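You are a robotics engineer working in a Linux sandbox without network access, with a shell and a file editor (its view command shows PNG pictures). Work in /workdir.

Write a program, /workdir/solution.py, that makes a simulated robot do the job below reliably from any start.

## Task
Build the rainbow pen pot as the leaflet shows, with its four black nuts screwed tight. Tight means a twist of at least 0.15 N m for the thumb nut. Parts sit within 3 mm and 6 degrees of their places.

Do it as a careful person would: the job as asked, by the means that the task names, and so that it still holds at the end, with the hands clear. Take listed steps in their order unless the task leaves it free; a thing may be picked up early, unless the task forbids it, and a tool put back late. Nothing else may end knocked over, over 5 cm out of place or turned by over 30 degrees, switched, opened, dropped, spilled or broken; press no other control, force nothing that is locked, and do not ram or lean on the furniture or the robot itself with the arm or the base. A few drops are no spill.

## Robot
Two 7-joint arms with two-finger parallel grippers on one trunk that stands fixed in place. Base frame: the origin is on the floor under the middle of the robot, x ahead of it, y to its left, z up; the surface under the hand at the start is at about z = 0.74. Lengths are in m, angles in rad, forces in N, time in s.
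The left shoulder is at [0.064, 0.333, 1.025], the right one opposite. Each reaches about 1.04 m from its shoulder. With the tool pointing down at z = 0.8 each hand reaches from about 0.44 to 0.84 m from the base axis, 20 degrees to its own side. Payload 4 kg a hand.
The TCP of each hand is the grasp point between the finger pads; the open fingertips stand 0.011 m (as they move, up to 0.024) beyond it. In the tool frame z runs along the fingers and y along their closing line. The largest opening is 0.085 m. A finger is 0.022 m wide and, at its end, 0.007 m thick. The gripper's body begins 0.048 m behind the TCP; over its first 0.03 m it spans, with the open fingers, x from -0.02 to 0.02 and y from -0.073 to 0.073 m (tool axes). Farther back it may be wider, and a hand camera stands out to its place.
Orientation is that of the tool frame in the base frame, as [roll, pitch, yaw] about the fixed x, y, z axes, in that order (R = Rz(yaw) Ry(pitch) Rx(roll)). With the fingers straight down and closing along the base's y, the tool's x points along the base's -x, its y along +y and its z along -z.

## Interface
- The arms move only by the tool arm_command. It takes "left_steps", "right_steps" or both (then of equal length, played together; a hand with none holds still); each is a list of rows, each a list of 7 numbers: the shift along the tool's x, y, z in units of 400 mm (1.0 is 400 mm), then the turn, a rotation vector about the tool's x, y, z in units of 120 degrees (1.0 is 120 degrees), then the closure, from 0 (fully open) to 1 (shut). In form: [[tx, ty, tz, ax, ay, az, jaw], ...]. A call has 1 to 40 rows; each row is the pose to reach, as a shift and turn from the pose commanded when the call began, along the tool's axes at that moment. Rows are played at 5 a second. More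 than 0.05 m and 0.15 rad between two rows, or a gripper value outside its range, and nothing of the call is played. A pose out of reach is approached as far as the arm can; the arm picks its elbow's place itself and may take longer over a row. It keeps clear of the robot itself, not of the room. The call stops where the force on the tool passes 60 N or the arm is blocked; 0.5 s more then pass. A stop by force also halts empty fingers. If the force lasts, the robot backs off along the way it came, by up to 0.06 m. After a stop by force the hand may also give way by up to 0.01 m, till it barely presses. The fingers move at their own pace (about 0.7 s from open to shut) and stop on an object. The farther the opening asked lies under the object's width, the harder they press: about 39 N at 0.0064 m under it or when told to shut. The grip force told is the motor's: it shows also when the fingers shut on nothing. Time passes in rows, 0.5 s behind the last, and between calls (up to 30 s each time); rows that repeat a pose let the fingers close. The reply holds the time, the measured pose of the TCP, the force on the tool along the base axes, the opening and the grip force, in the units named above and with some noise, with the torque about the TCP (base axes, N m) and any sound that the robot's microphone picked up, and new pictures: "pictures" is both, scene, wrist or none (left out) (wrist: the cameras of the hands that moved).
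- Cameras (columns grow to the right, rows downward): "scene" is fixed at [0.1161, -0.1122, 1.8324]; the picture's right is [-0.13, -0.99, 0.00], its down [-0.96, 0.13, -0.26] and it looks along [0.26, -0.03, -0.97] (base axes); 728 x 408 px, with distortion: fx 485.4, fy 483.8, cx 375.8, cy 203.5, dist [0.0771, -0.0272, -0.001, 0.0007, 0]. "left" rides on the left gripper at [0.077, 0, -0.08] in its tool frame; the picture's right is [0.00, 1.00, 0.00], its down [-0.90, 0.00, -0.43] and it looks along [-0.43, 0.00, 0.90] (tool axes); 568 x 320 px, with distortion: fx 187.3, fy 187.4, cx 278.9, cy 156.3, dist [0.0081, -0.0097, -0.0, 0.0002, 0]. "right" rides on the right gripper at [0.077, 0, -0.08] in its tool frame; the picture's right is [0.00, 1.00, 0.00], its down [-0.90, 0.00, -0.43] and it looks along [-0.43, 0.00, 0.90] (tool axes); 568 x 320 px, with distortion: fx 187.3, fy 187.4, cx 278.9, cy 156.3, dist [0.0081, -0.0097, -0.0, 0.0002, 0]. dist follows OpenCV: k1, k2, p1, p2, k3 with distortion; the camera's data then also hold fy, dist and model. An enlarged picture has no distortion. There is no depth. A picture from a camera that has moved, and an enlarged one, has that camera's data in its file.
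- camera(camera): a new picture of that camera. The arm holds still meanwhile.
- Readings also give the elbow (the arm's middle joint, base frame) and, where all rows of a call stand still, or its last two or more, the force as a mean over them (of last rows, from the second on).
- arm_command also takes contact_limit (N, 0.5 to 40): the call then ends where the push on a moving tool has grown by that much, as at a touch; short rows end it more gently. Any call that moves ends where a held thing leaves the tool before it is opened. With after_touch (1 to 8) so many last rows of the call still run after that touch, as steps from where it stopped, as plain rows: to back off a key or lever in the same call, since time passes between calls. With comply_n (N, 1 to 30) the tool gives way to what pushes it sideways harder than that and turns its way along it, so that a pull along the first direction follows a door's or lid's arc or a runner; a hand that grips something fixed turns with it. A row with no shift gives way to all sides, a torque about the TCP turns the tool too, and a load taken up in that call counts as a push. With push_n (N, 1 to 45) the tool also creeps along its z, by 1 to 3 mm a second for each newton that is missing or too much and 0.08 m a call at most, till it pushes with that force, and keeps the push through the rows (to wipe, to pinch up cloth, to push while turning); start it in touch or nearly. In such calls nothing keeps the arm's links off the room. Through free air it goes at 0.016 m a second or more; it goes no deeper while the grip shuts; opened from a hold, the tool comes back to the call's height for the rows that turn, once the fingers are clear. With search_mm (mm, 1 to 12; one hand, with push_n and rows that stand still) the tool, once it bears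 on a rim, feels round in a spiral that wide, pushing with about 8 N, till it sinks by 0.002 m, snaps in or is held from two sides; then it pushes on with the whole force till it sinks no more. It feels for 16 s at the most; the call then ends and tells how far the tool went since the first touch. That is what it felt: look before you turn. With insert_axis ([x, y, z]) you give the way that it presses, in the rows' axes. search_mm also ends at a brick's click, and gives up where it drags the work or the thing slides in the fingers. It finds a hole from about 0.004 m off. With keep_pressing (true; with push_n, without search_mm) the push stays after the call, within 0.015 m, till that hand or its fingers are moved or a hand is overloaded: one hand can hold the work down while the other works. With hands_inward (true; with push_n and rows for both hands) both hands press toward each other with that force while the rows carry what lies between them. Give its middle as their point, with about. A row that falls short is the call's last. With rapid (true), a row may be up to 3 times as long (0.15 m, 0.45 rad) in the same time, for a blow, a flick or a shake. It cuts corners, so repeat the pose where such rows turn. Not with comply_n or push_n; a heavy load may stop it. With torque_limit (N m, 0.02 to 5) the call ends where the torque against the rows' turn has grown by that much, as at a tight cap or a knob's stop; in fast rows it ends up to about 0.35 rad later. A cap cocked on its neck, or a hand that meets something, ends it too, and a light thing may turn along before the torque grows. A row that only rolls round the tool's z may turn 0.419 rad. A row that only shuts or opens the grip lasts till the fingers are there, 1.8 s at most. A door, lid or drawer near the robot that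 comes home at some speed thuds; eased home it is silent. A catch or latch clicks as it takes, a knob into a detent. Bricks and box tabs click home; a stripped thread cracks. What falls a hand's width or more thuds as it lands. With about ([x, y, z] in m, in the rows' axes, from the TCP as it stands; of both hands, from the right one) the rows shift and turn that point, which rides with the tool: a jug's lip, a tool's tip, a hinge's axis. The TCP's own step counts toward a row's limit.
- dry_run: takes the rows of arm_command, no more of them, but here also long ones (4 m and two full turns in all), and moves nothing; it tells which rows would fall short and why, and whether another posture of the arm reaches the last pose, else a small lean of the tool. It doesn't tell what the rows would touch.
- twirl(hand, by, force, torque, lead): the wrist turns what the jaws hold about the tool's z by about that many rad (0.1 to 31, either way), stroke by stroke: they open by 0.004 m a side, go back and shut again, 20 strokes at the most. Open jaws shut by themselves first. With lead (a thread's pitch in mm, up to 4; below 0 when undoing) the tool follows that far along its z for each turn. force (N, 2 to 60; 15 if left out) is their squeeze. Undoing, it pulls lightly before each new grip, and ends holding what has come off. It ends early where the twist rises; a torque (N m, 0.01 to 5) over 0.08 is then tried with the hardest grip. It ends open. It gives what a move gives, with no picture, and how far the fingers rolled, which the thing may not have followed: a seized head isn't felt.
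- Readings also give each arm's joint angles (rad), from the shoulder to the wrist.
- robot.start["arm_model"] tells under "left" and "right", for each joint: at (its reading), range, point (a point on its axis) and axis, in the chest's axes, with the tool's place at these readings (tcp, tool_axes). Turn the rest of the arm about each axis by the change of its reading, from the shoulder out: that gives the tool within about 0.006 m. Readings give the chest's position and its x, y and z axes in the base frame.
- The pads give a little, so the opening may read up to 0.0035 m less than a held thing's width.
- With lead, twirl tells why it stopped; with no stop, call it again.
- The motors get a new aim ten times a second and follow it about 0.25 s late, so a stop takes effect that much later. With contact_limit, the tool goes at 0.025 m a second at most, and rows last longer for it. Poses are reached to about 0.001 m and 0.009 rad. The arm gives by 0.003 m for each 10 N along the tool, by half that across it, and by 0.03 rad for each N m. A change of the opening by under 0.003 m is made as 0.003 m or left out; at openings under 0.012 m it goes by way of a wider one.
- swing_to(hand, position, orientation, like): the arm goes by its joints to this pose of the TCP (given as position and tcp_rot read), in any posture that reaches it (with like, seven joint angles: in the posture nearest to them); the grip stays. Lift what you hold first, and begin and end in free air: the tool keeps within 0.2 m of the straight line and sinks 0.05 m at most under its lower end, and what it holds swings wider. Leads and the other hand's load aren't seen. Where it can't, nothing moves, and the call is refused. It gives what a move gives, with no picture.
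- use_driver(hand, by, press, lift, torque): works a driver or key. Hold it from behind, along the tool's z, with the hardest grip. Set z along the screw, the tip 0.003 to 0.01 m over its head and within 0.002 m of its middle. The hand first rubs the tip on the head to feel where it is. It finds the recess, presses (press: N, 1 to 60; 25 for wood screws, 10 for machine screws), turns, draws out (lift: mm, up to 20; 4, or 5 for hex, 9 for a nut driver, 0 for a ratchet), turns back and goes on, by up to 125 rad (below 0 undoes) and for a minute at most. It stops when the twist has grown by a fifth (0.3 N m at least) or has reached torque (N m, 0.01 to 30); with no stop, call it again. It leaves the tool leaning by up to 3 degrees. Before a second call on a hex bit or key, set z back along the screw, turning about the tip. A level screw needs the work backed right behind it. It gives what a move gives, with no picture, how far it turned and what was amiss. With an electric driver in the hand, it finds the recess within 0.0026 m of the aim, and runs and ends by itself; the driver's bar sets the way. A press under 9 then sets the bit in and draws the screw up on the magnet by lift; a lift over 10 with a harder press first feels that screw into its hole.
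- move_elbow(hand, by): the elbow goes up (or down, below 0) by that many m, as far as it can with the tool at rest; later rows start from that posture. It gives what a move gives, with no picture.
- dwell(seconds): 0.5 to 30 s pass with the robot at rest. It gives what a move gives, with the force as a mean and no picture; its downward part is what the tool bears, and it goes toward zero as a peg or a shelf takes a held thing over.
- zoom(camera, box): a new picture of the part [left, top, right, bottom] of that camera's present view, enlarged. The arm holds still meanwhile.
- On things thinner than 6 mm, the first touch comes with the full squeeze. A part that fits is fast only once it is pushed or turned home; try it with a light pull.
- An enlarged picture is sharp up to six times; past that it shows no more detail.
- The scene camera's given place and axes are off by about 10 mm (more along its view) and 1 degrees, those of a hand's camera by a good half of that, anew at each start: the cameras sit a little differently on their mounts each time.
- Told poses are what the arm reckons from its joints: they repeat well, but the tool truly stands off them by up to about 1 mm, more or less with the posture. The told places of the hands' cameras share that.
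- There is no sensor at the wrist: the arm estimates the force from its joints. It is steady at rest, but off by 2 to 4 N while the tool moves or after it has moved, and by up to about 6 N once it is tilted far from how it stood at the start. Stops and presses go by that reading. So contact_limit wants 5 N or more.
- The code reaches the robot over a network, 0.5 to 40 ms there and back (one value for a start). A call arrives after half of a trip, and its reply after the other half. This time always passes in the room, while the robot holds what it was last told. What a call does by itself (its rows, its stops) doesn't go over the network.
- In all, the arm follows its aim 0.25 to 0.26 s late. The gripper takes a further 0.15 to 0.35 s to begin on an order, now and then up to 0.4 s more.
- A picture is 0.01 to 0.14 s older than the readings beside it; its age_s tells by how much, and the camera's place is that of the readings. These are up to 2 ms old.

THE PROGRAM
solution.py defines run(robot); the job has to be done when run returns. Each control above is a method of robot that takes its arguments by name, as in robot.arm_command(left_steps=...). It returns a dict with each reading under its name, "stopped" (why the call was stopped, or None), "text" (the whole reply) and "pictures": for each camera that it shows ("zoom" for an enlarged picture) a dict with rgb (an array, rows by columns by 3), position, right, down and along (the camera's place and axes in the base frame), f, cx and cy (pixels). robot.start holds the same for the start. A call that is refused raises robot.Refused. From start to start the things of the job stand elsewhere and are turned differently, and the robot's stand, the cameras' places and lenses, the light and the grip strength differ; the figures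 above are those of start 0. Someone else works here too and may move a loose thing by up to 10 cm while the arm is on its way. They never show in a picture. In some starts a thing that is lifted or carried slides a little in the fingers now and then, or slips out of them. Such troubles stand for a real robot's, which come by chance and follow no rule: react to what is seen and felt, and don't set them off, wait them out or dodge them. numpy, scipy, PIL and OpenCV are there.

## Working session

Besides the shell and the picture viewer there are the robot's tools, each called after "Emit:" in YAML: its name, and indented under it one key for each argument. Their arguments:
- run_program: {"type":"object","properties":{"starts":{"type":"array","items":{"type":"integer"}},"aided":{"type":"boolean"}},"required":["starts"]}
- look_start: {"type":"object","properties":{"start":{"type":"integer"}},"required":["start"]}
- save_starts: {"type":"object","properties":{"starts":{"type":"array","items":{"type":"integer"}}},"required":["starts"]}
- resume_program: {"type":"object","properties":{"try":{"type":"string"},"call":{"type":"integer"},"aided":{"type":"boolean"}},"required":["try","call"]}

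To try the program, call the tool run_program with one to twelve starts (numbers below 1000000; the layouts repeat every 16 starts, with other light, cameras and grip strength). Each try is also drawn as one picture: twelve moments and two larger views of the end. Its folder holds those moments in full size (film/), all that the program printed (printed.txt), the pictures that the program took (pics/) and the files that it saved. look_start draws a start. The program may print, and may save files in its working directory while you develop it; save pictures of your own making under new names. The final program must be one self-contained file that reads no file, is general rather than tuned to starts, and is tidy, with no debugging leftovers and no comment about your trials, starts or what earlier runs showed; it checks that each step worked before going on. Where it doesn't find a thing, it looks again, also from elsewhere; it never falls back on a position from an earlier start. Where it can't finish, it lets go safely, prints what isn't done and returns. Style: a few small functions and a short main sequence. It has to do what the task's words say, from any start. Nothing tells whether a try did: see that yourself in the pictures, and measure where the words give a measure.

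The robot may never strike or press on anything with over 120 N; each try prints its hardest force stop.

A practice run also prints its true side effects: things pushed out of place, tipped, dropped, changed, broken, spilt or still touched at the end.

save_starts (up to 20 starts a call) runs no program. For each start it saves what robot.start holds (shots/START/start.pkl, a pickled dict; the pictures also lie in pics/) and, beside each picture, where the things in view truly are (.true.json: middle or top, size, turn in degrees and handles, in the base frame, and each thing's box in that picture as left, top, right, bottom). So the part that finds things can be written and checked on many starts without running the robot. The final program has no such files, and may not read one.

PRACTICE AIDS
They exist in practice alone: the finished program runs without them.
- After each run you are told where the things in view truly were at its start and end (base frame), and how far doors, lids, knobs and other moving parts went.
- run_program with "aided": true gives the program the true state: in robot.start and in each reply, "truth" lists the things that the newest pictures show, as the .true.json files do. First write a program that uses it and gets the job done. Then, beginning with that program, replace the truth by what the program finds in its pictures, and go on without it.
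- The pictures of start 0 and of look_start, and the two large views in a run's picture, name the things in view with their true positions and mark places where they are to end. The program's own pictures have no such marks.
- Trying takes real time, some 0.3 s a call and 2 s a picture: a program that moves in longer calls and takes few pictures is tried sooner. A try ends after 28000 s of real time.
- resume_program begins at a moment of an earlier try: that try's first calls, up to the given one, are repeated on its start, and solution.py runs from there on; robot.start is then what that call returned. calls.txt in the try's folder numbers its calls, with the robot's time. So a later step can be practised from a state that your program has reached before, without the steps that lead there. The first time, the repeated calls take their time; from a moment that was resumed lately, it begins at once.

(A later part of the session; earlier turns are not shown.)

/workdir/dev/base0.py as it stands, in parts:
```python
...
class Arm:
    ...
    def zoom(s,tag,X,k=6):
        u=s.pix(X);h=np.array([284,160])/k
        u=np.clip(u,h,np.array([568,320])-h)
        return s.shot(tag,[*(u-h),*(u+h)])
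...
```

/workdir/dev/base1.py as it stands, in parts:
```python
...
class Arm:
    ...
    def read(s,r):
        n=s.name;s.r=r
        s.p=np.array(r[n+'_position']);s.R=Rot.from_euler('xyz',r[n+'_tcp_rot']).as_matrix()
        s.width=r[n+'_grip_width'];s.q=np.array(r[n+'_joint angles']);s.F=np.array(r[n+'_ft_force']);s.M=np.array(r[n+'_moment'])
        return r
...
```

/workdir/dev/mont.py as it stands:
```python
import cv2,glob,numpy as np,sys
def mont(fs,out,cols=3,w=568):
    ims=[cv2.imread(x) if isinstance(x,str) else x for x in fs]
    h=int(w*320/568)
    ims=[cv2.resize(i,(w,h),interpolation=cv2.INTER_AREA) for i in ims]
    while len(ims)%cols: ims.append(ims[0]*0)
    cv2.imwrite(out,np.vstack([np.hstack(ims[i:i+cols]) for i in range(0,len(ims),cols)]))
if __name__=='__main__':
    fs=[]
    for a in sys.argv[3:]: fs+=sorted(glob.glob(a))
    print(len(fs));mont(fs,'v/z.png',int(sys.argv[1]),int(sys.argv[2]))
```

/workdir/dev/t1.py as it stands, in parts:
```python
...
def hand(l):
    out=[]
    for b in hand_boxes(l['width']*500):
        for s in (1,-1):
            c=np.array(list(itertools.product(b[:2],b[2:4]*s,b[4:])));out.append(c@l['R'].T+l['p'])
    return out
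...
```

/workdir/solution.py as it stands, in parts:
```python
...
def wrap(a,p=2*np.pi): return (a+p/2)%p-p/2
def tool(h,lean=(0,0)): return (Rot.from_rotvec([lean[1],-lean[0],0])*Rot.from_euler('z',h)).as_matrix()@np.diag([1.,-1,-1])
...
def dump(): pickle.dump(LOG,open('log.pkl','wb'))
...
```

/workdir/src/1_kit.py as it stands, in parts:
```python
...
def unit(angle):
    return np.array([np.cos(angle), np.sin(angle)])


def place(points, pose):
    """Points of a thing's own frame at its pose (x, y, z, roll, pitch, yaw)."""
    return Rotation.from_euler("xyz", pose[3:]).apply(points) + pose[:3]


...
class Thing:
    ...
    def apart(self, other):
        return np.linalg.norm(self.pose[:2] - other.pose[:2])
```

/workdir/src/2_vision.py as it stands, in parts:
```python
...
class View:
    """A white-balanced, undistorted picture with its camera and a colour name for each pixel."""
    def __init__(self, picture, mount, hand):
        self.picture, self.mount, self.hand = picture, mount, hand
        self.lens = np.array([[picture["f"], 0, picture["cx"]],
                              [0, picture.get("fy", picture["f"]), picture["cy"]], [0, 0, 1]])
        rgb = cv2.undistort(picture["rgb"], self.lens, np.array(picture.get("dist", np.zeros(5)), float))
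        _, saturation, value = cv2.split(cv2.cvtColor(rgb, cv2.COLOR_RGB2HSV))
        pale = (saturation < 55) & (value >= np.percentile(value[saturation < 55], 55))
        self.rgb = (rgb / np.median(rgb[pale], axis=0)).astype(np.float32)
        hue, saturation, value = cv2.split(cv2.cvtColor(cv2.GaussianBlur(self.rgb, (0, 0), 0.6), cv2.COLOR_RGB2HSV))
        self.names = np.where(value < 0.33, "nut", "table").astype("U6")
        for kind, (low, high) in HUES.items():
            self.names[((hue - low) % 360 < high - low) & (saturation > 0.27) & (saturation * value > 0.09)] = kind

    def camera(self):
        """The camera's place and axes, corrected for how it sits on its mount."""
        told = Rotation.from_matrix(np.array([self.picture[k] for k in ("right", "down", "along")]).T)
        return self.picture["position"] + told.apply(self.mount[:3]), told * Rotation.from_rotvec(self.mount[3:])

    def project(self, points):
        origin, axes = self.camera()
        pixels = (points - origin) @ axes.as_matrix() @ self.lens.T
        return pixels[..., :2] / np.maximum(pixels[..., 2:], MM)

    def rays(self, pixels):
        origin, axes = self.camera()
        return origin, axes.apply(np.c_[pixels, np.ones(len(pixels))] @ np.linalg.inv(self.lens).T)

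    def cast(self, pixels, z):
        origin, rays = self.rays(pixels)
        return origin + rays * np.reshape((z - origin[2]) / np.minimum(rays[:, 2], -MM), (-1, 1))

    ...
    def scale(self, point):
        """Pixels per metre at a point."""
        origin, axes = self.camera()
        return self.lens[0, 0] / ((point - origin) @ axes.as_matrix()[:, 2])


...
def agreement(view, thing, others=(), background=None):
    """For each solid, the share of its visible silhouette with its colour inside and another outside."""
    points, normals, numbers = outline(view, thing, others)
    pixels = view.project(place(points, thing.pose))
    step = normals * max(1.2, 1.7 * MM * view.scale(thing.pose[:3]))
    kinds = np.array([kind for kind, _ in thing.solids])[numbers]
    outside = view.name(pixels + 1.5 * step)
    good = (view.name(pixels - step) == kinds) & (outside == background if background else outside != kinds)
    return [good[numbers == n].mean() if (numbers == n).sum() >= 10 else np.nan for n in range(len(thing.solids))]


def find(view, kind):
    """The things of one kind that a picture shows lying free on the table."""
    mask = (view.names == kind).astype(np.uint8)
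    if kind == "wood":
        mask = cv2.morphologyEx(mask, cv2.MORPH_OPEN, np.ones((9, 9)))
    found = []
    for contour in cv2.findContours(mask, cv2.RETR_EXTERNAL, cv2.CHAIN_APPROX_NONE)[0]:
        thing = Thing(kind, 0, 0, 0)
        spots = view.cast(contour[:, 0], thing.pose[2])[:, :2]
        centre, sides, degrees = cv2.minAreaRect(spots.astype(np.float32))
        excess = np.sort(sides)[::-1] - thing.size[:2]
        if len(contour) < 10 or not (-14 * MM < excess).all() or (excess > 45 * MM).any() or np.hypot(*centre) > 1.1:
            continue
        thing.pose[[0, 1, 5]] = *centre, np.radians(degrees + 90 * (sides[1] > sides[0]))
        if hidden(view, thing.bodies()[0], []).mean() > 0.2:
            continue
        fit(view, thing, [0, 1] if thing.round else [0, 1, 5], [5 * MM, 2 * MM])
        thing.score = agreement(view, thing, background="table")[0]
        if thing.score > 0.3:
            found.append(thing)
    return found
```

View /workdir/v/z.png

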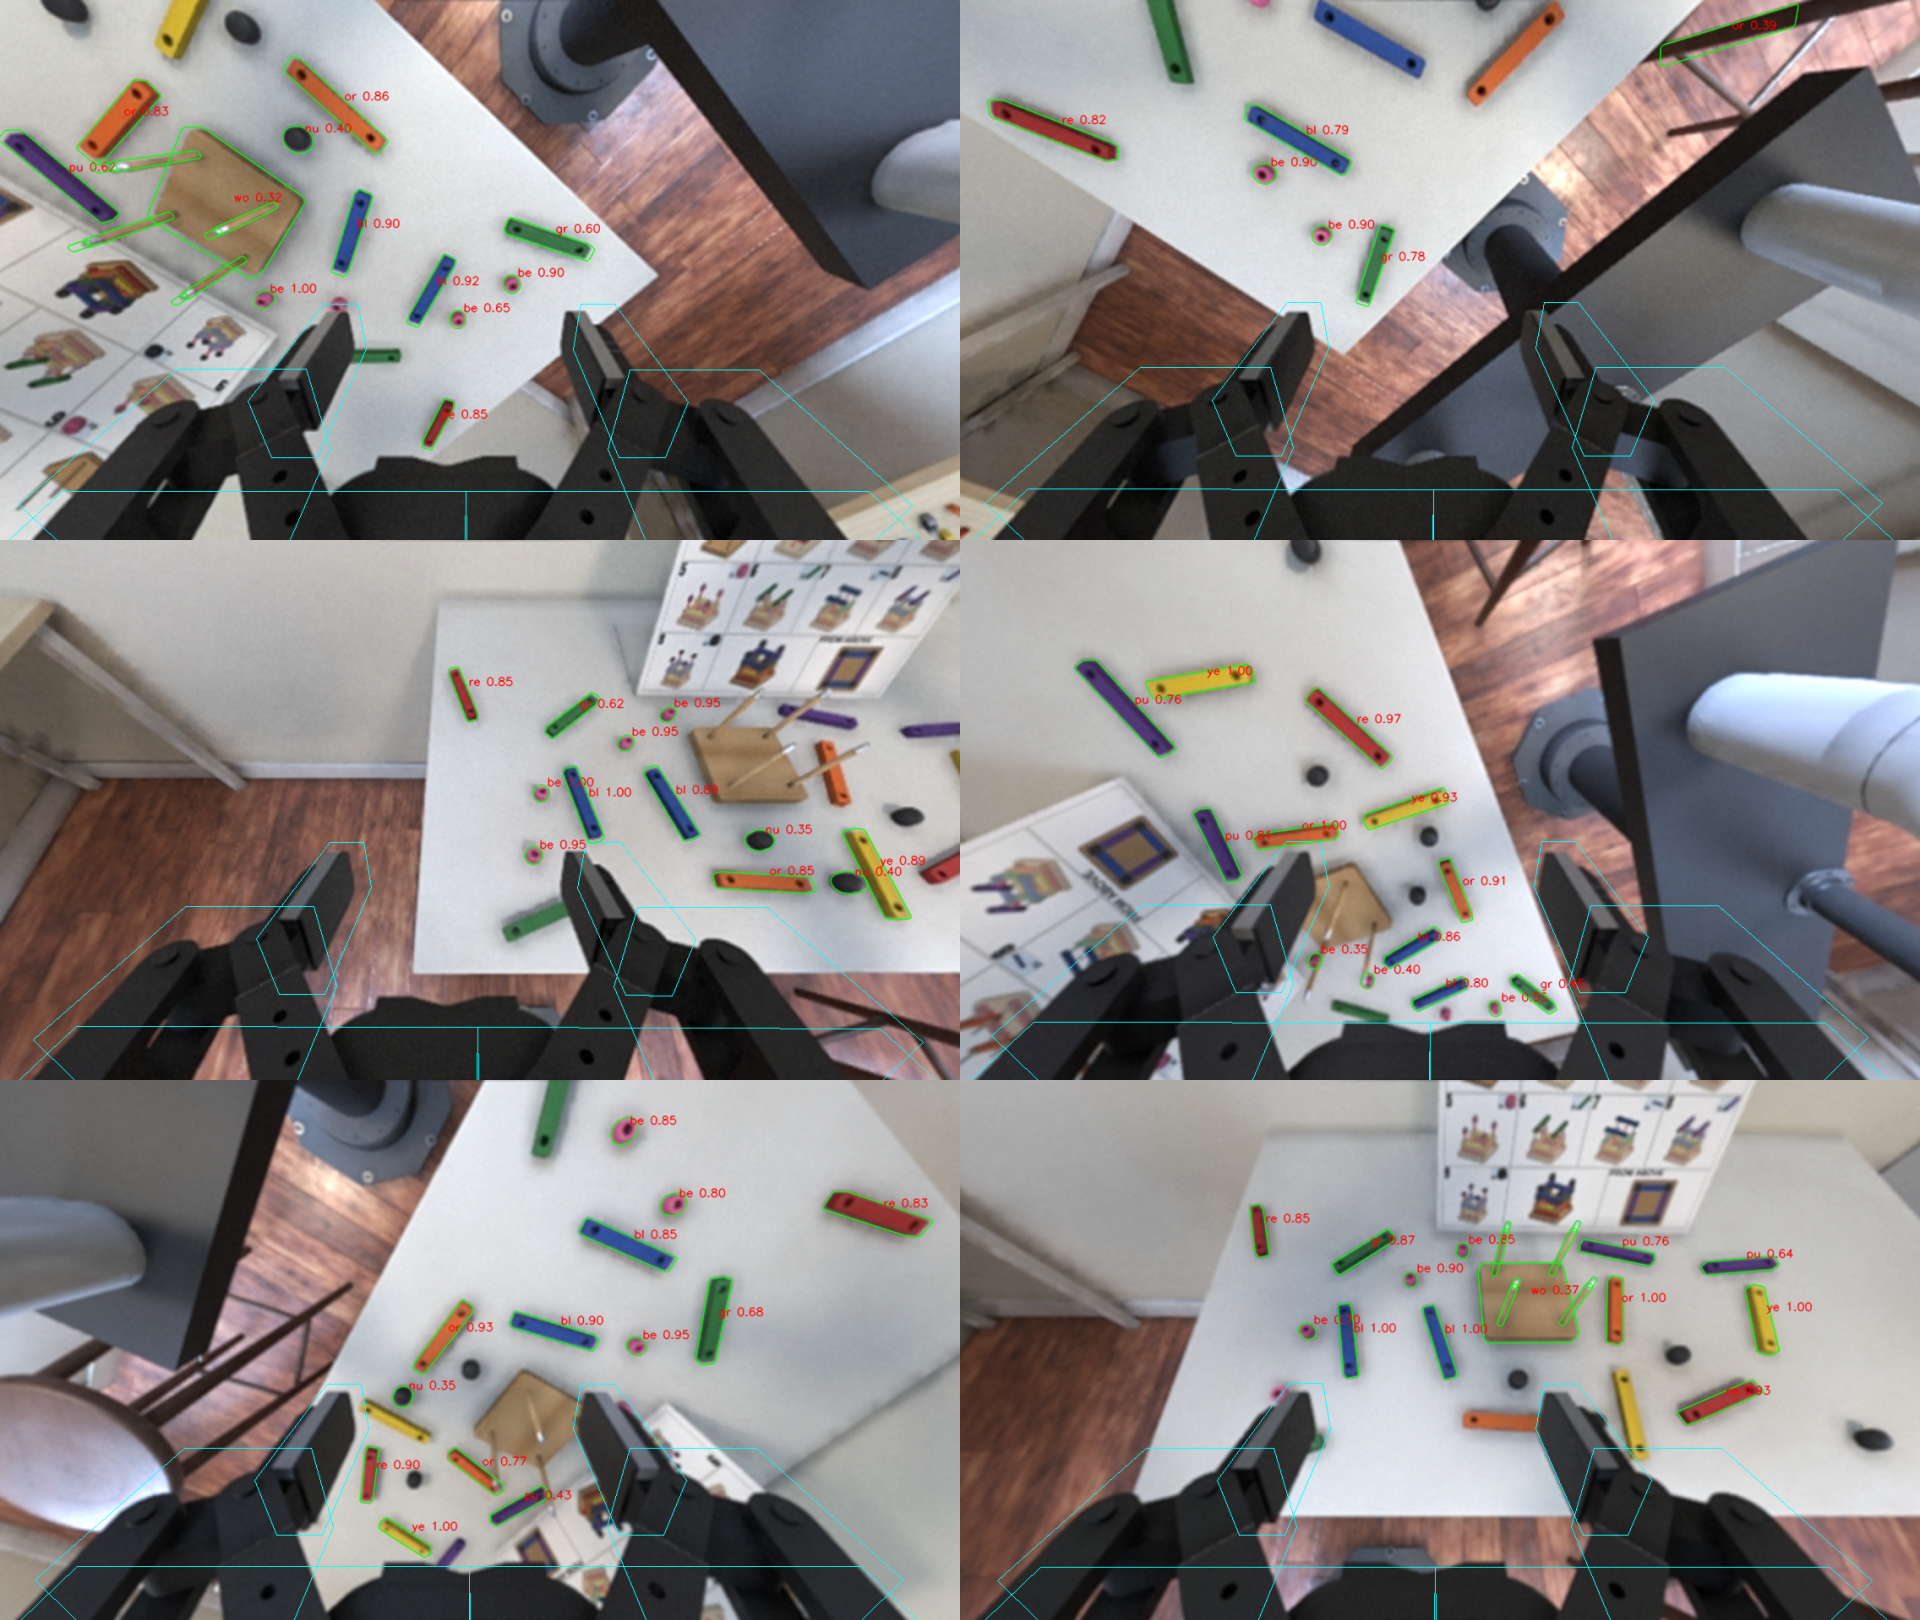

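```bash
cd /workdir; ls runs/005_start15 runs/006_start15 runs/007_start15 runs/008_start15 | grep x_; cat > dev/t2.py <<'EOF'
exec(open('dev/t1.py').read().split("if __name__")[0])
L=pickle.load(open('runs/010_start7/log.pkl','rb'));l=L[14]
v=View(l['pic'],np.zeros(6),hand(l))
np.set_printoptions(linewidth=200)
print((v.rgb.max(2)[170:186,323:338]*100).astype(int))
print((v.rgb.max(2)[154:170,416:434]*100).astype(int))
from mont import mont
fs=sorted(glob.glob('runs/00[5-8]_start15/x_*nut*.png')+glob.glob('runs/00[5-8]_start15/x_*side*.png'));print(fs)
mont(fs[:9],'v/z.png',3,568)
EOF
PYTHONPATH=dev python3 dev/t2.py
```

```text
x_01_held.png
x_02_above.png
x_03_side.png
x_04_in.png
x_05_in.png
x_06_in.png
x_07_down.png
x_08_side.png
x_09_after.png
x_10_nut.png
x_11_nut.png
x_01_pre.png
x_02_held.png
x_03_side.png
x_04_above.png
x_05_above.png
x_06_side.png
x_07_side.png
x_08_side.png
x_09_side.png
x_10_after.png
x_01_side.png
x_02_after.png
x_01_side.png
x_02_after.pngTraceback (most recent call last):
  File "/workdir/dev/t2.py", line 1, in <module>
    exec(open('dev/t1.py').read().split("if __name__")[0])
    ~~~~^^^^^^^^^^^^^^^^^^^^^^^^^^^^^^^^^^^^^^^^^^^^^^^^^^
  File "<string>", line 2, in <module>
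  File "<string>", line 8, in <module>
ModuleNotFoundError: No module named 'cv2'
```

View /workdir/v/z.png

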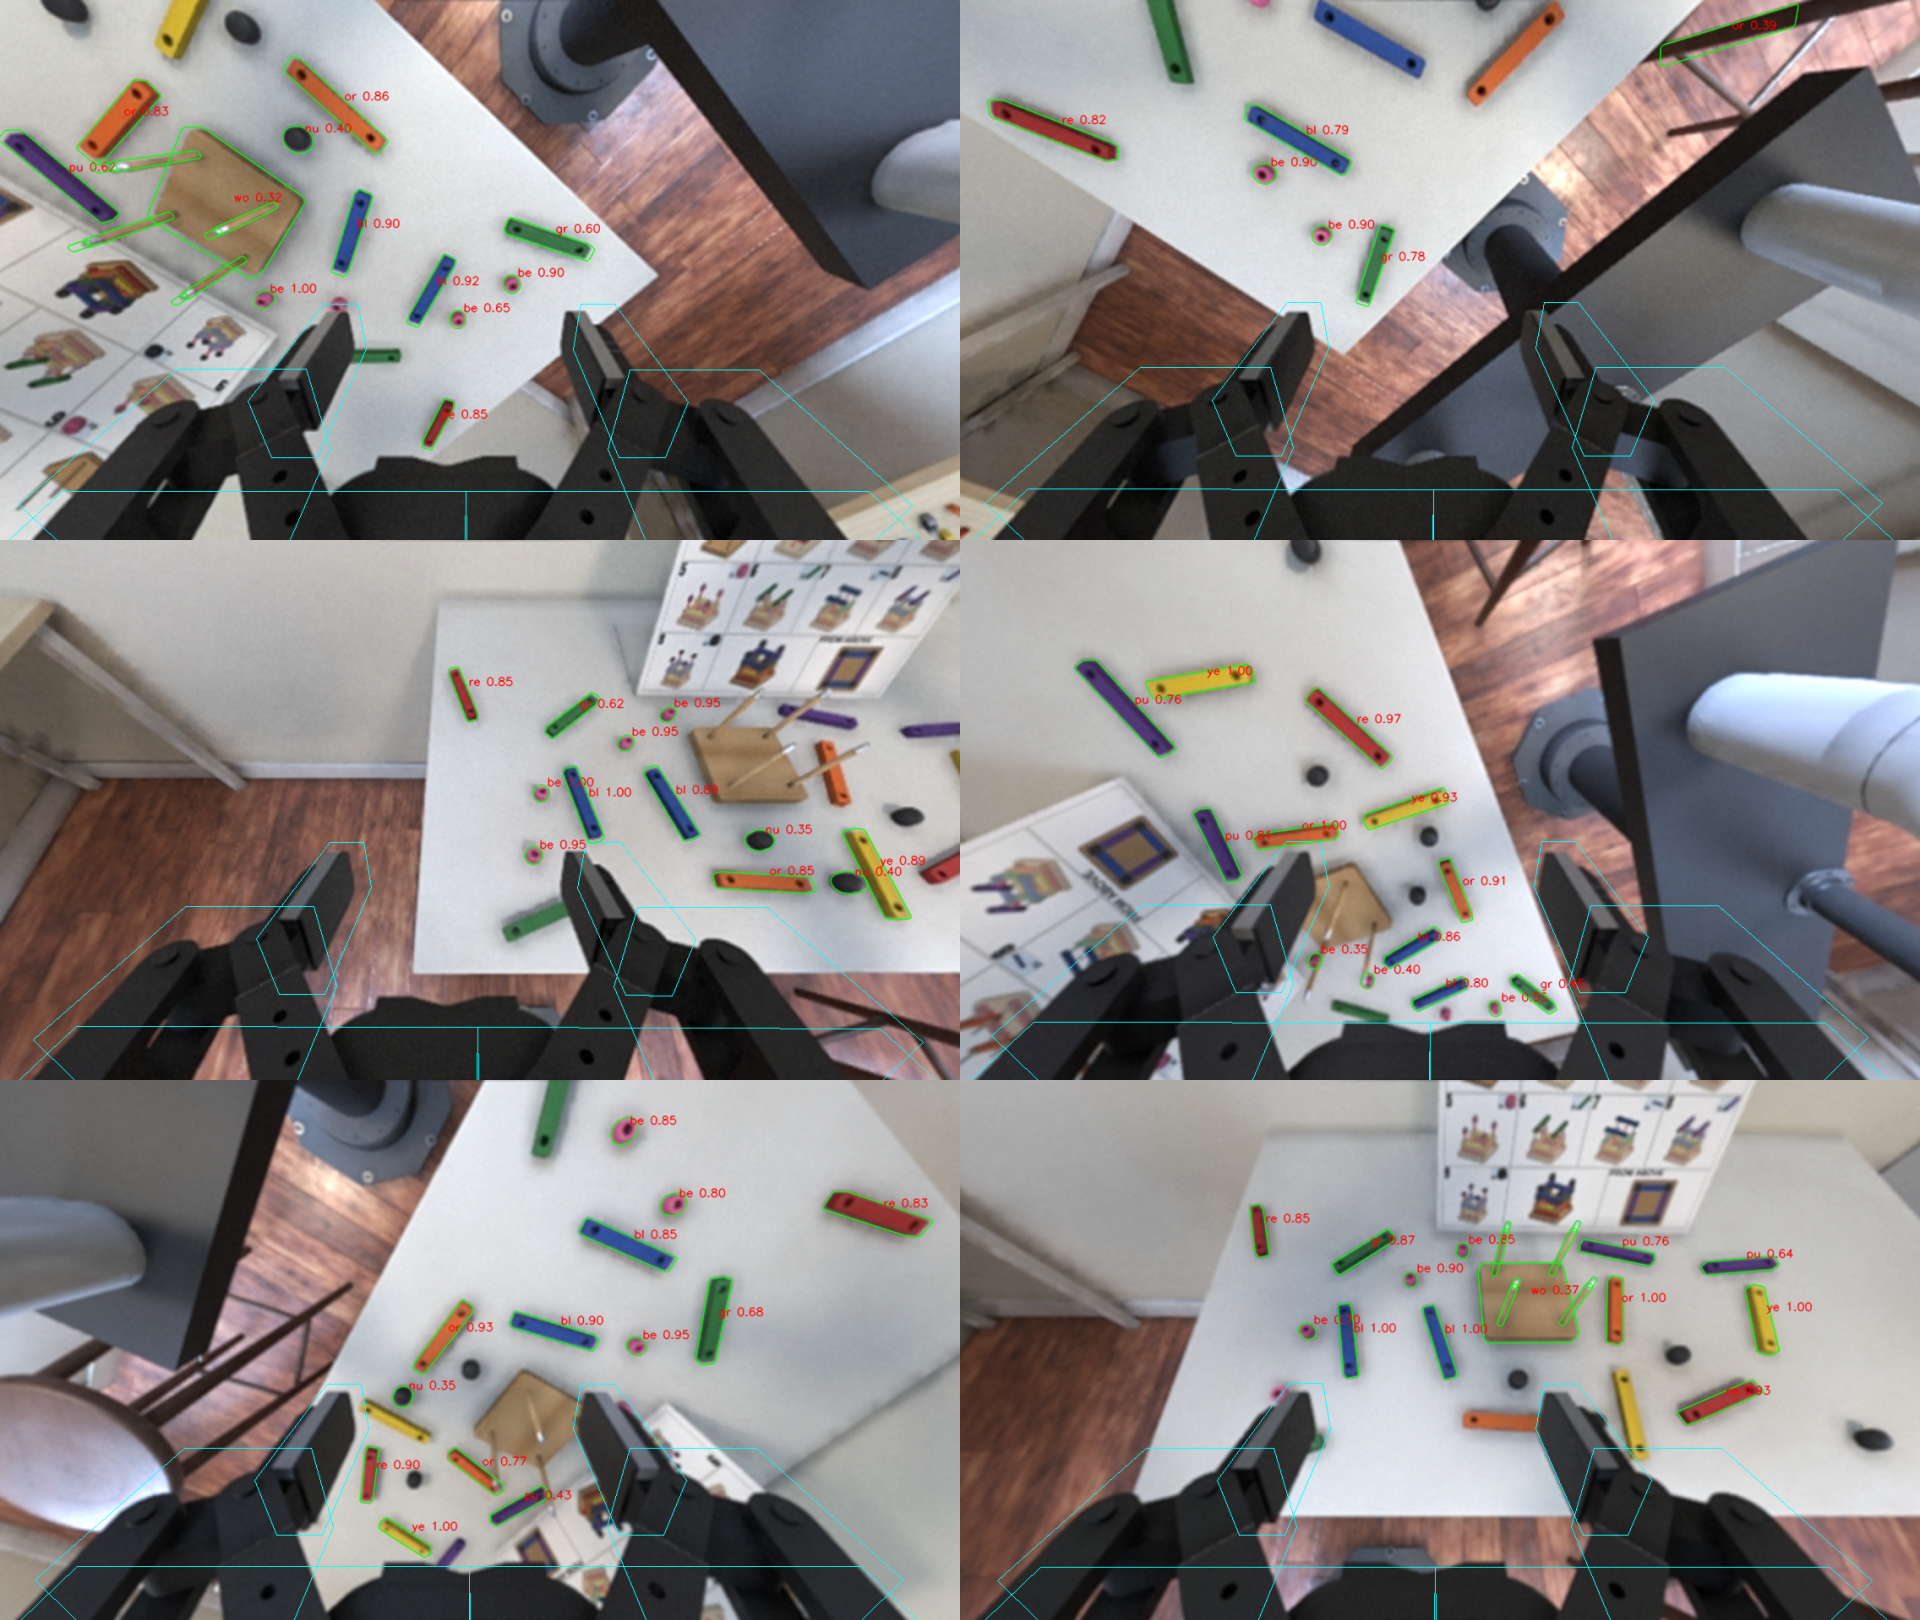

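```bash
cd /workdir; python3 dev/t2.py
```

```text
[[78 77 78 77 73 70 70 70 73 74 77 78 79 78 77]
 [79 78 77 71 64 56 52 53 56 61 68 75 78 78 77]
 [79 78 70 58 46 37 32 32 35 40 51 64 73 77 77]
 [78 72 58 41 31 26 25 24 24 25 34 48 63 73 75]
 [74 63 45 30 26 25 25 25 25 24 25 34 50 66 73]
 [70 54 35 26 26 27 26 26 25 25 25 27 40 59 70]
 [68 48 29 25 27 28 27 27 26 26 25 25 36 55 68]
 [67 45 27 26 29 30 29 29 28 27 26 26 36 55 68]
 [66 45 27 25 28 30 29 29 29 29 27 27 39 56 69]
 [67 48 29 22 25 28 29 30 29 29 28 31 44 60 70]
 [69 55 35 24 21 23 26 28 28 27 30 38 53 64 72]
 [72 63 48 34 25 22 22 23 26 29 37 50 63 70 74]
 [73 70 63 50 39 31 28 30 35 43 54 63 69 73 75]
 [77 75 72 66 61 55 53 53 55 61 67 70 72 74 76]
 [80 78 76 75 77 77 74 74 73 73 73 73 74 75 78]
 [81 79 78 79 82 83 82 81 79 78 75 75 77 78 80]]
[[83 81 81 82 84 89 92 93 94 95 94 95 96 96 96 96 97 98]
 [75 72 72 75 78 85 90 92 93 94 95 96 96 96 96 96 97 97]
 [71 67 66 69 73 79 83 83 83 84 86 88 90 93 94 96 97 97]
 [70 65 64 65 65 64 63 59 56 56 57 61 68 78 88 93 95 96]
 [70 64 62 58 50 44 39 34 31 30 30 33 40 54 72 86 93 95]
 [68 61 54 44 34 26 24 23 23 23 23 23 25 33 49 71 88 94]
 [64 54 42 30 22 20 21 24 24 25 25 25 24 25 35 56 79 92]
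 [62 46 31 21 18 19 22 25 26 27 26 26 26 25 30 45 70 89]
 [63 44 26 18 18 20 22 24 25 27 28 27 27 26 29 40 65 88]
 [65 45 26 17 18 19 21 23 25 27 28 28 27 28 30 41 64 86]
 [69 51 31 19 17 18 20 21 24 26 27 27 28 29 33 48 71 88]
 [72 58 39 24 18 18 19 20 22 25 25 26 27 31 41 59 79 91]
 [75 67 52 36 26 20 19 19 20 21 24 27 32 43 57 73 86 92]
 [79 75 68 56 45 34 27 25 25 27 31 40 51 63 75 84 91 93]
 [82 81 78 73 67 58 49 44 44 48 53 61 70 79 85 89 91 93]
 [84 83 83 82 81 77 71 68 67 70 73 78 82 86 88 90 92 93]]
['runs/005_start15/x_03_side.png', 'runs/005_start15/x_08_side.png', 'runs/005_start15/x_10_nut.png', 'runs/005_start15/x_11_nut.png', 'runs/006_start15/x_03_side.png', 'runs/006_start15/x_06_side.png', 'runs/006_start15/x_07_side.png', 'runs/006_start15/x_08_side.png', 'runs/006_start15/x_09_side.png', 'runs/007_start15/x_01_side.png', 'runs/008_start15/x_01_side.png']
```

View /workdir/v/z.png

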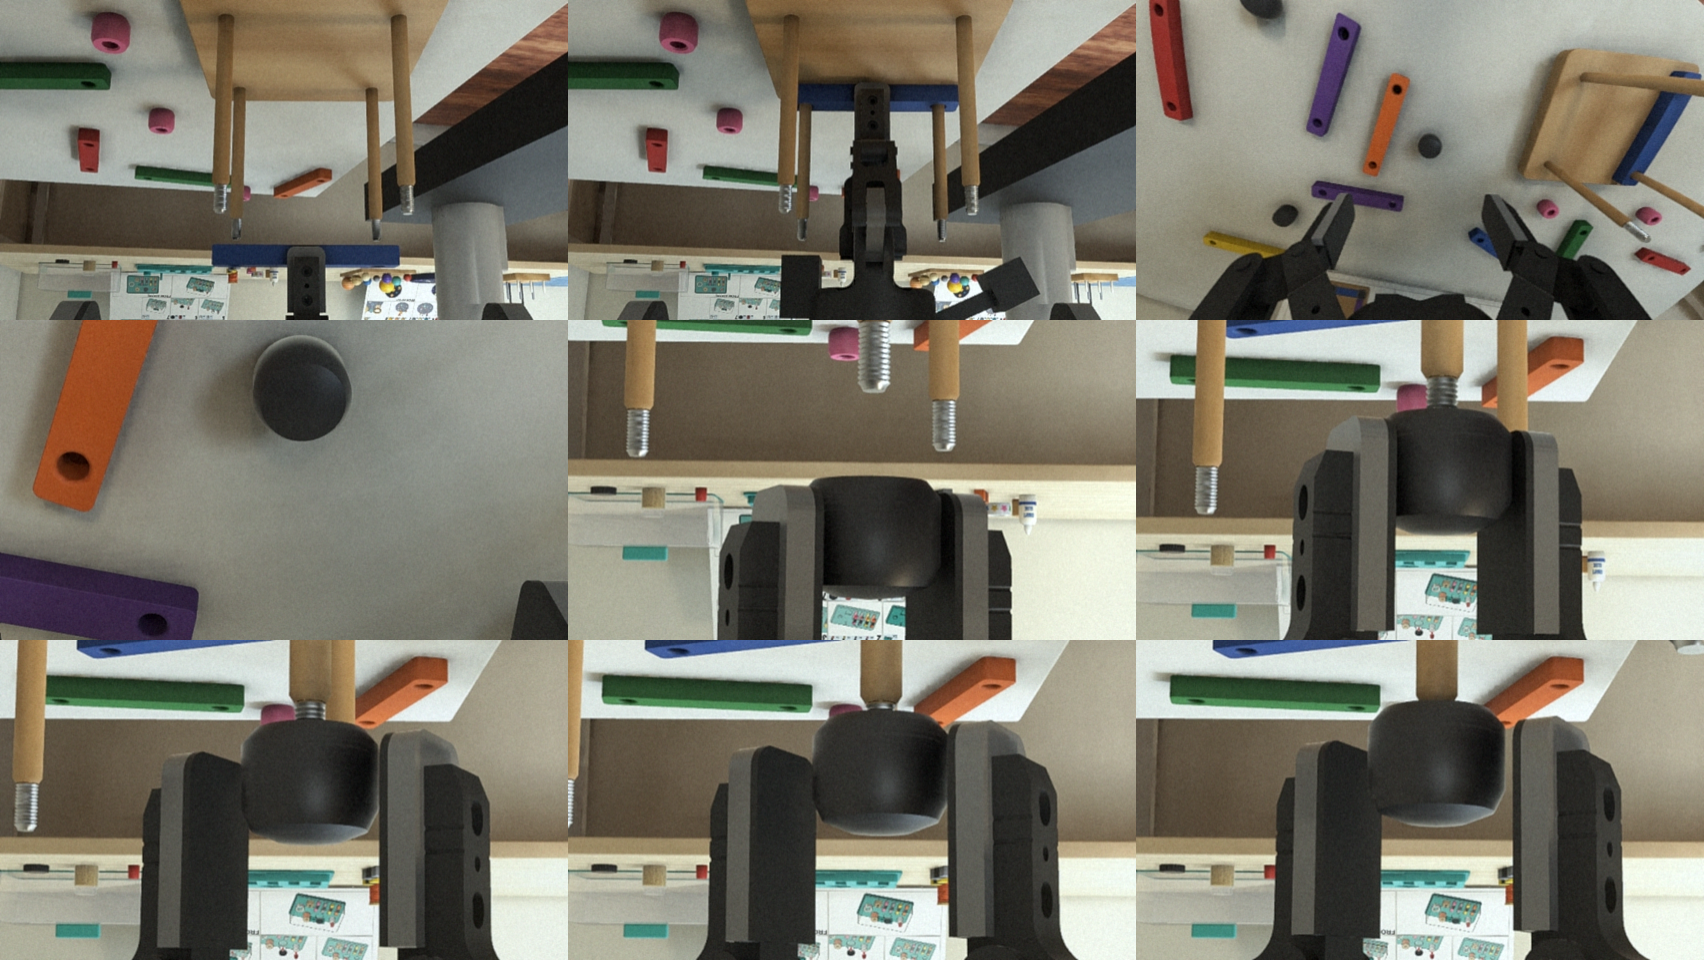

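```bash
cd /workdir; sed -i 's/value < 0.33/value < 0.45/' src/2_vision.py; cat >> dev/t1.py <<'EOF'
EOF
cat > dev/t2.py <<'EOF'
exec(open('dev/t1.py').read().split("if __name__")[0])
from mont import mont
COL=dict(table=(255,255,255),nut=(0,0,0),bead=(200,100,255),red=(0,0,255),orange=(0,128,255),wood=(90,150,190),yellow=(0,255,255),green=(0,160,0),blue=(255,0,0),purple=(160,0,110))
def cmap(v):
    im=np.zeros(v.names.shape+(3,),'u1')
    for k,c in COL.items(): im[v.names==k]=c
    return im
if __name__=='__main__':
  ims=[]
  for s in (7,1,3,12):
    L=pickle.load(open(f'runs/010_start{s}/log.pkl','rb'))
    for i in (0,14):
        l=L[i];v=View(l['pic'],np.zeros(6),hand(l));ims+=[l['pic']['rgb'][:,:,::-1],cmap(v)]
  mont(ims,'v/z.png',4,500)
EOF
python3 dev/t2.py
```

```text
(no output)
```

View /workdir/v/z.png

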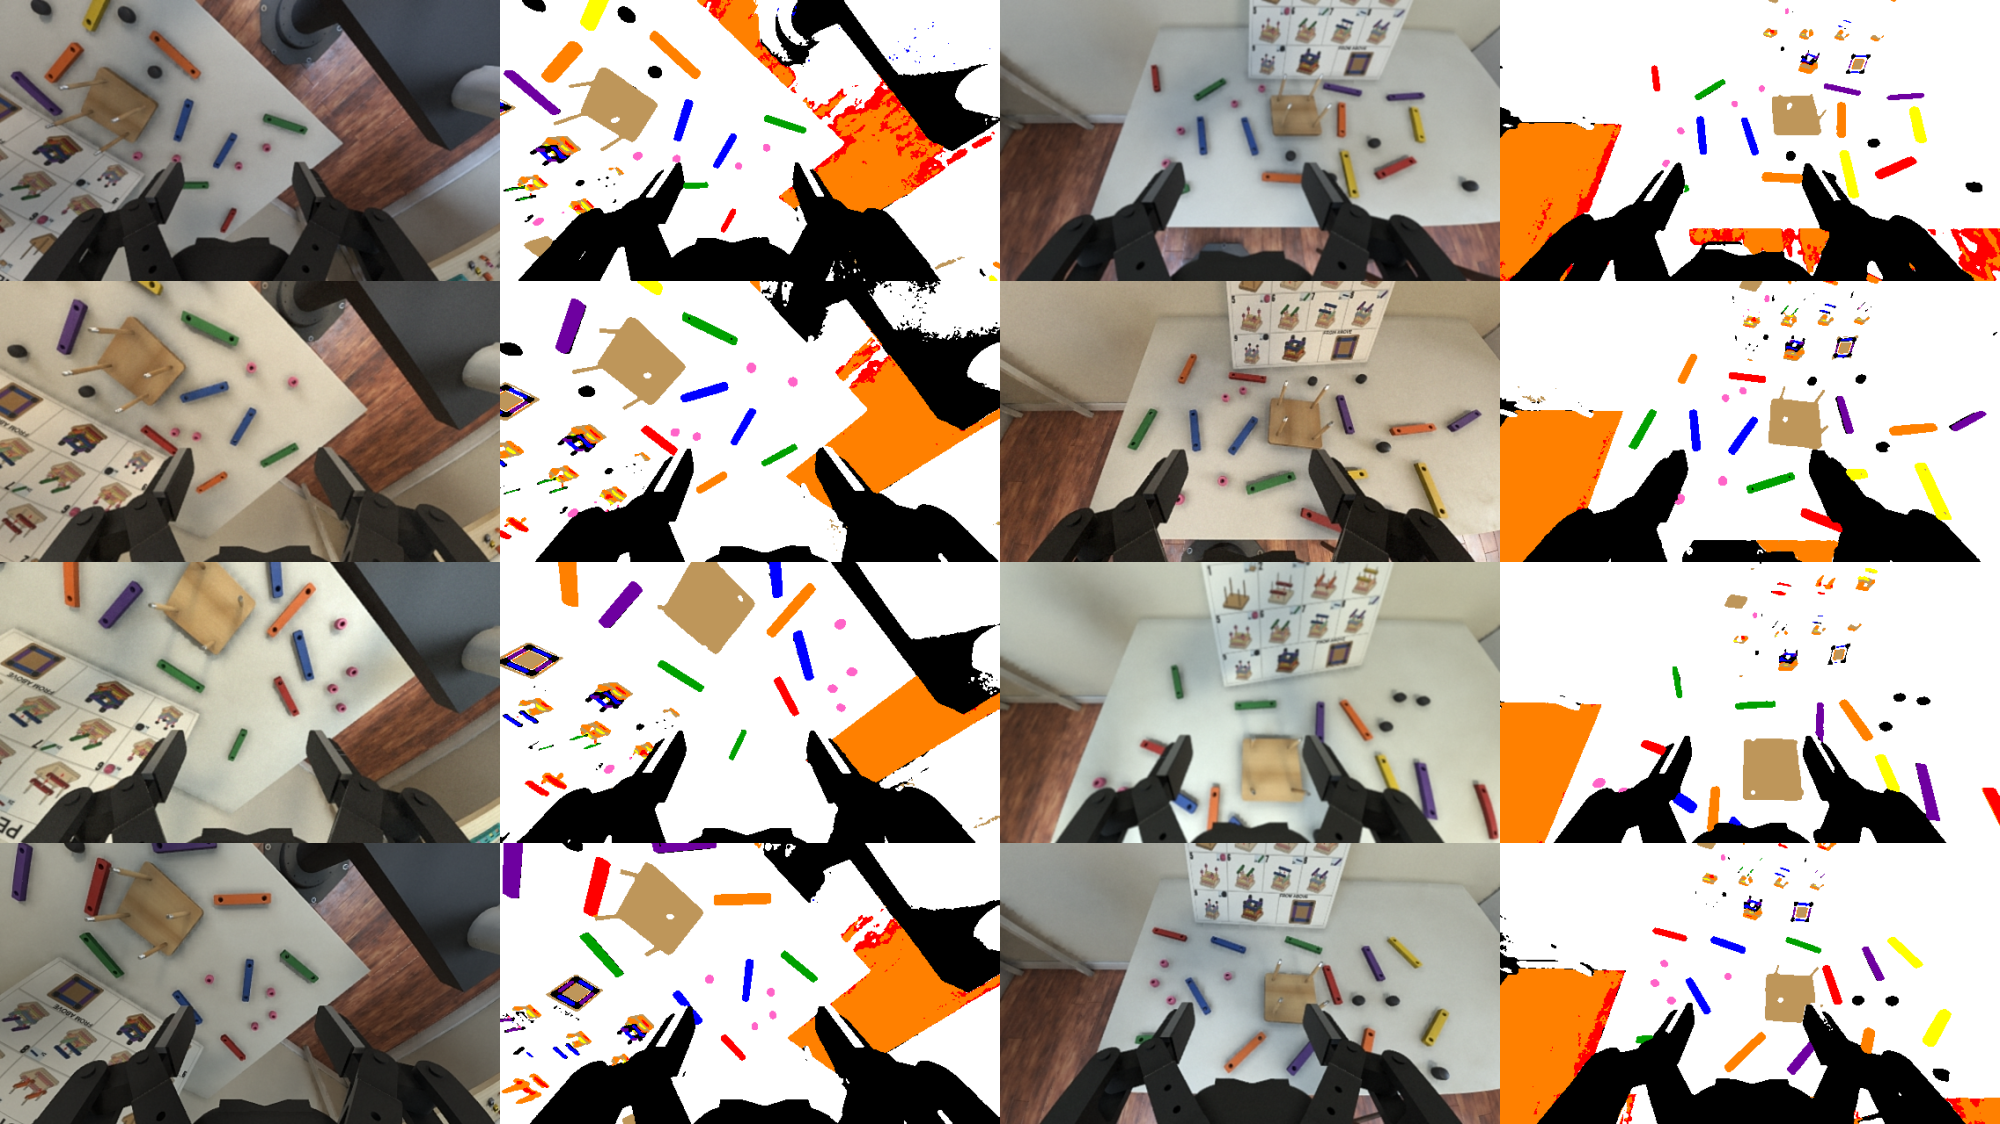

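```bash
cd /workdir; python3 - <<'EOF'
s=open('src/2_vision.py').read()
s=s.replace("max(1.2, 1.7 * MM * view.scale(thing.pose[:3]))","max(1.3, (1.7 * MM + thing.size[1] / 50) * view.scale(thing.pose[:3]))")
s=s.replace("if thing.score > 0.3:","if thing.score > 0.55:")
s+='''

def sightings(views, radius):
    """Groups of (view, thing) in which two or more pictures show one thing at the same place."""
    groups = []
    for view, kind in itertools.product(views, SHAPES):
        for thing in find(view, kind):
            group = next((g for g in groups if g[0][1].kind == kind and g[0][1].apart(thing) < radius), None)
            if group is None:
                groups.append(group := [])
            group.append((view, thing))
    return [group for group in groups if len(group) > 1]


def calibrate(views, radius):
    """Sets the camera's mount so that all its pictures put each stick at the same place."""
    sticks = [[(view, view.project(thing.pose[None, :3])) for view, thing in group]
              for group in sightings(views, radius) if group[0][1].size[2] < 13 * MM]
    sizes = np.repeat([6 * MM, 0.01], 3)

    def scatter(offset):
        views[0].mount[:] = offset * sizes
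        spots = [np.array([view.cast(pixel, TABLE + 6 * MM)[0, :2] for view, pixel in stick]) for stick in sticks]
        return np.concatenate([(spot - spot.mean(0)).ravel() / MM for spot in spots] + [0.5 * offset])

    scatter(least_squares(scatter, views[0].mount / sizes, loss="soft_l1").x)
    return len(sticks) >= 3


def tall_points(views):
    """Points on whatever stands high on the table, triangulated between successive pictures."""
    sift = cv2.SIFT_create(contrastThreshold=0.02)
    marks = [sift.detectAndCompute(np.uint8(np.clip(view.rgb.mean(2) * 200, 0, 255)), None) for view in views]
    points = [np.zeros((0, 3))]
    for i in range(len(views) - 1):
        pairs = [best for best, second in cv2.BFMatcher().knnMatch(marks[i][1], marks[i + 1][1], 2)
                 if best.distance < 0.75 * second.distance]
        a, u = views[i].rays(np.reshape([marks[i][0][pair.queryIdx].pt for pair in pairs], (-1, 2)))
        b, v = views[i + 1].rays(np.reshape([marks[i + 1][0][pair.trainIdx].pt for pair in pairs], (-1, 2)))
        across = np.cross(u, v)
        size = np.linalg.norm(across, axis=1) + 1e-9
        depth = (np.cross(b - a, v) * across).sum(1) / size ** 2
        points.append((a + u * depth[:, None])[(abs(across @ (b - a)) / size < 3 * MM) & (depth > 0.1) & (depth < 0.7)])
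    points = np.vstack(points)
    points = points[points[:, 2] > TABLE + 30 * MM]
    return points[cKDTree(points).query_ball_point(points, 50 * MM, return_length=True) >= 6]
'''
open('src/2_vision.py','w').write(s)
EOF
cat > src/3_arm.py <<'EOF'


# ---------------------------------------------------------------- moving

def tool_axes(heading, lean):
    """The tool's axes: fingers down, camera toward heading, then tipped so that they point toward lean."""
    tipped = Rotation.from_rotvec([lean[1], -lean[0], 0]) * Rotation.from_euler("z", heading)
    return tipped.as_matrix() * [1, -1, -1]


def hand_boxes(opening):
    """The half of the hand on its +y side: finger, link, knuckle, palm and camera, as x, y and z ranges."""
    gap = opening / 2 / MM
    return MM * np.array([[-11, 11, gap, gap + 13, -22, 23.5], [-16, 16, gap, gap + 34, -48, -18],
                          [-20, 20, 0, 67, -62, -48], [-38, 38, 0, 45, -160, -82], [-56, 98, 0, 18, -160, -82]])


def clearance(aim, opening, points):
    """How far the hand stays from the points on its way along the fingers to this aim."""
    x, y, z = ((points - aim[:3]) @ tool_axes(aim[3], aim[4:])).T
    return min(np.max([box[0] - x, x - box[1], abs(y) - box[3], z - box[5]], 0).min(initial=1)
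               for box in hand_boxes(opening))


def raised(aim, z):
    return np.r_[aim[:2], z, aim[3:]]


class Arm:
    """One arm. An aim is (x, y, z, heading, lean x, lean y) of its tool."""

    def __init__(self, robot, name):
        self.robot, self.name, self.side = robot, name, 1 if name == "left" else -1
        self.shoulder = np.array(robot.start["arm_model"][name]["point"][1]) + robot.start["chest position"]
        self.mount, self.calibrated, self.opening = np.zeros(6), False, 85 * MM
        self.read(robot.start)
        self.aim = np.r_[self.position, self.bearing(self.position) - self.side * self.joints[6], 0, 0]
        self.aim = self.measured()

    def read(self, reply):
        self.position, self.joints, self.elbow, self.width, turn = (
            np.array(reply[f"{self.name}_{key}"]) for key in ("position", "joint angles", "elbow", "grip_width", "tcp_rot"))
        self.axes = Rotation.from_euler("xyz", turn).as_matrix()
        return reply

    def measured(self):
        """The aim that the tool stands at by its readings."""
        x, y, z = self.axes[:, 2]
        lean = np.array([x, y]) / np.sinc(np.arccos(np.clip(-z, -1, 1)) / np.pi)
        turn = tool_axes(self.aim[3], lean).T @ self.axes
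        return np.r_[self.position, self.aim[3] - np.arctan2(turn[1, 0], turn[0, 0]), lean]

    def bearing(self, point):
        return np.arctan2(point[1] - self.shoulder[1], point[0] - self.shoulder[0])

    def twist(self, aim):
        """How far the wrist is rolled from the middle of its range."""
        return wrap(aim[3] - self.bearing(aim))

    def strain(self, aim):
        """How far the wrist lies outside its easy distance from the shoulder."""
        span = np.linalg.norm(aim[:3] - 0.31 * tool_axes(aim[3], aim[4:])[:, 2] - self.shoulder)
        return max(0.26 - span, span - 0.715, 0)

    def move(self, aim=None, opening=None, step=0.04, turn=0.14, hold=1, **options):
        """Goes straight to an aim; tells whether it got there without a stop."""
        aim = self.aim if aim is None else np.array(aim, float)
        self.opening = self.opening if opening is None else opening
        way = aim - self.aim
        count = int(max(np.linalg.norm(way[:3]) / step, (abs(way[3]) + np.linalg.norm(way[4:])) / turn)) + 1
        path = [self.aim + way * k / count for k in range(1, count + 1)] + [aim] * hold
        for first in range(0, len(path), 20):
            axes, rows = tool_axes(self.aim[3], self.aim[4:]), []
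            for stop in path[first:first + 20]:
                rotation = Rotation.from_matrix(axes.T @ tool_axes(stop[3], stop[4:])).as_rotvec()
                rows.append(np.r_[(stop - self.aim)[:3] @ axes / 0.4, rotation / np.radians(120),
                                  1 - self.opening / (85 * MM)].tolist())
            reply = self.read(self.robot.arm_command(**{f"{self.name}_steps": rows}, **options))
            self.aim = stop.copy()
            if reply["stopped"] or np.linalg.norm(self.position - stop[:3]) > 8 * MM:
                self.aim = self.measured()
                return False
        return True

    def travel(self, aim, opening=None):
        """Goes through free air, by the way that keeps the wrist's roll in range and the elbow up."""
        aim = np.r_[aim[:3], self.bearing(aim) + self.twist(aim), aim[4:]]
        arrived = self.move(aim, opening)
        self.aim += (self.measured() - self.aim) / 3
        if abs((self.elbow - self.shoulder)[:2] @ unit(self.bearing(aim) + np.pi / 2)) > 0.16:
            self.read(self.robot.move_elbow(hand=self.name, by=0.3))
        return arrived

    def lift(self):
        return self.move(raised(self.aim, max(self.aim[2], TRAVEL)), hold=0)

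    def park(self):
        home = np.array([0.33, 0.62 * self.side, 1.03])
        if np.linalg.norm(self.position - home) > 0.02:
            self.lift()
            self.travel(np.r_[home, self.bearing(home), 0, 0])

    def look(self, points=None):
        """A picture from this hand, enlarged to frame the points if there are any."""
        if points is None:
            reply = self.read(self.robot.camera(camera=self.name))
        else:
            x, y, z = ((points - self.position) @ self.axes - [0.077, 0, -0.08]).T
            wide, depth = self.robot.start["pictures"][self.name], 0.903 * z - 0.43 * x
            pixels = np.c_[y, -0.903 * x - 0.43 * z] / depth[:, None] * wide["f"] + [wide["cx"], wide["cy"]]
            size = np.array(wide["rgb"].shape[1::-1])
            half = size * min(0.5, ((np.ptp(pixels, axis=0) / 2 + 16) / size).max())
            middle = np.clip((pixels.min(0) + pixels.max(0)) / 2, half, size - half)
            reply = self.read(self.robot.zoom(camera=self.name, box=np.r_[middle - half, middle + half].tolist()))
        fingers = [np.array(list(itertools.product(box[:2], box[2:4] * side, box[4:]))) @ self.axes.T + self.position
                   for box in hand_boxes(self.width)[:3] for side in (1, -1)]
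        return View(next(iter(reply["pictures"].values())), self.mount, fingers)
EOF
cat > dev/log.py <<'EOF'


# ======================= DEV WRAPPER =======================
import pickle, time, traceback, sys
class Rec:
    def __init__(s, robot):
        s.r = robot; s.start = robot.start; s.Refused = robot.Refused; s.log = [('start', {}, robot.start, '')]
    def __getattr__(s, name):
        f = getattr(s.r, name)
        def call(**kw):
            r = f(**kw)
            who = '/'.join(x.name for x in traceback.extract_stack()[-5:-1])
            d = dict(r); d.pop('text', None) if not r.get('stopped') and name == 'arm_command' and 'sound' not in r['text'] and 'heard' not in r['text'] else None
            s.log.append((name, kw, d, who))
            if r.get('stopped'): note('STOP', who, r['stopped'][:150])
            return r
        return call
REC = None
NOTES = []
def note(*a):
    t = next((e[2]['time'] for e in REC.log[::-1] if 'time' in e[2]), 0)
    NOTES.append('[%d %.0fs] ' % (len(REC.log) - 1, t) + ' '.join(str(np.round(x, 4).tolist()) if isinstance(x, (np.ndarray, float, np.floating)) else str(x) for x in a))
def keep(tag, **kw): REC.log.append(('keep:' + tag, kw, {}, '')) if False else KEPT.append((tag, len(REC.log) - 1, pickle.dumps(kw)))
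KEPT = []
_run = run
def run(robot):
    global REC
    REC = Rec(robot); t0 = time.time()
    try:
        _run(REC)
    except Exception:
        NOTES.append(traceback.format_exc()); print(traceback.format_exc()[-600:])
    finally:
        open('notes.txt', 'w').write('\n'.join(NOTES) + '\n')
        pickle.dump((REC.log, KEPT), open('log.pkl', 'wb'))
        print('wall %.0f cpu %.0f' % (time.time() - t0, time.process_time()))
EOF
cat > dev/e9.py <<'EOF'
def run(robot):
    L,R=Arm(robot,'left'),Arm(robot,'right')
    R.park()
    for A,st in ((L,[-.05,.2]),(R,[-.55,-.35,-.15,.05])):
        for h in (-np.pi/2,np.pi/2):
            for y in st:
                A.travel(np.array([.45,y,1.03,h,0,0]));A.look()
            st=st[::-1]
        if A is L: A.park()
EOF
cat src/[123]_*.py dev/e9.py dev/log.py > solution.py; python3 -c "import solution"
```

```text
(no output)
```

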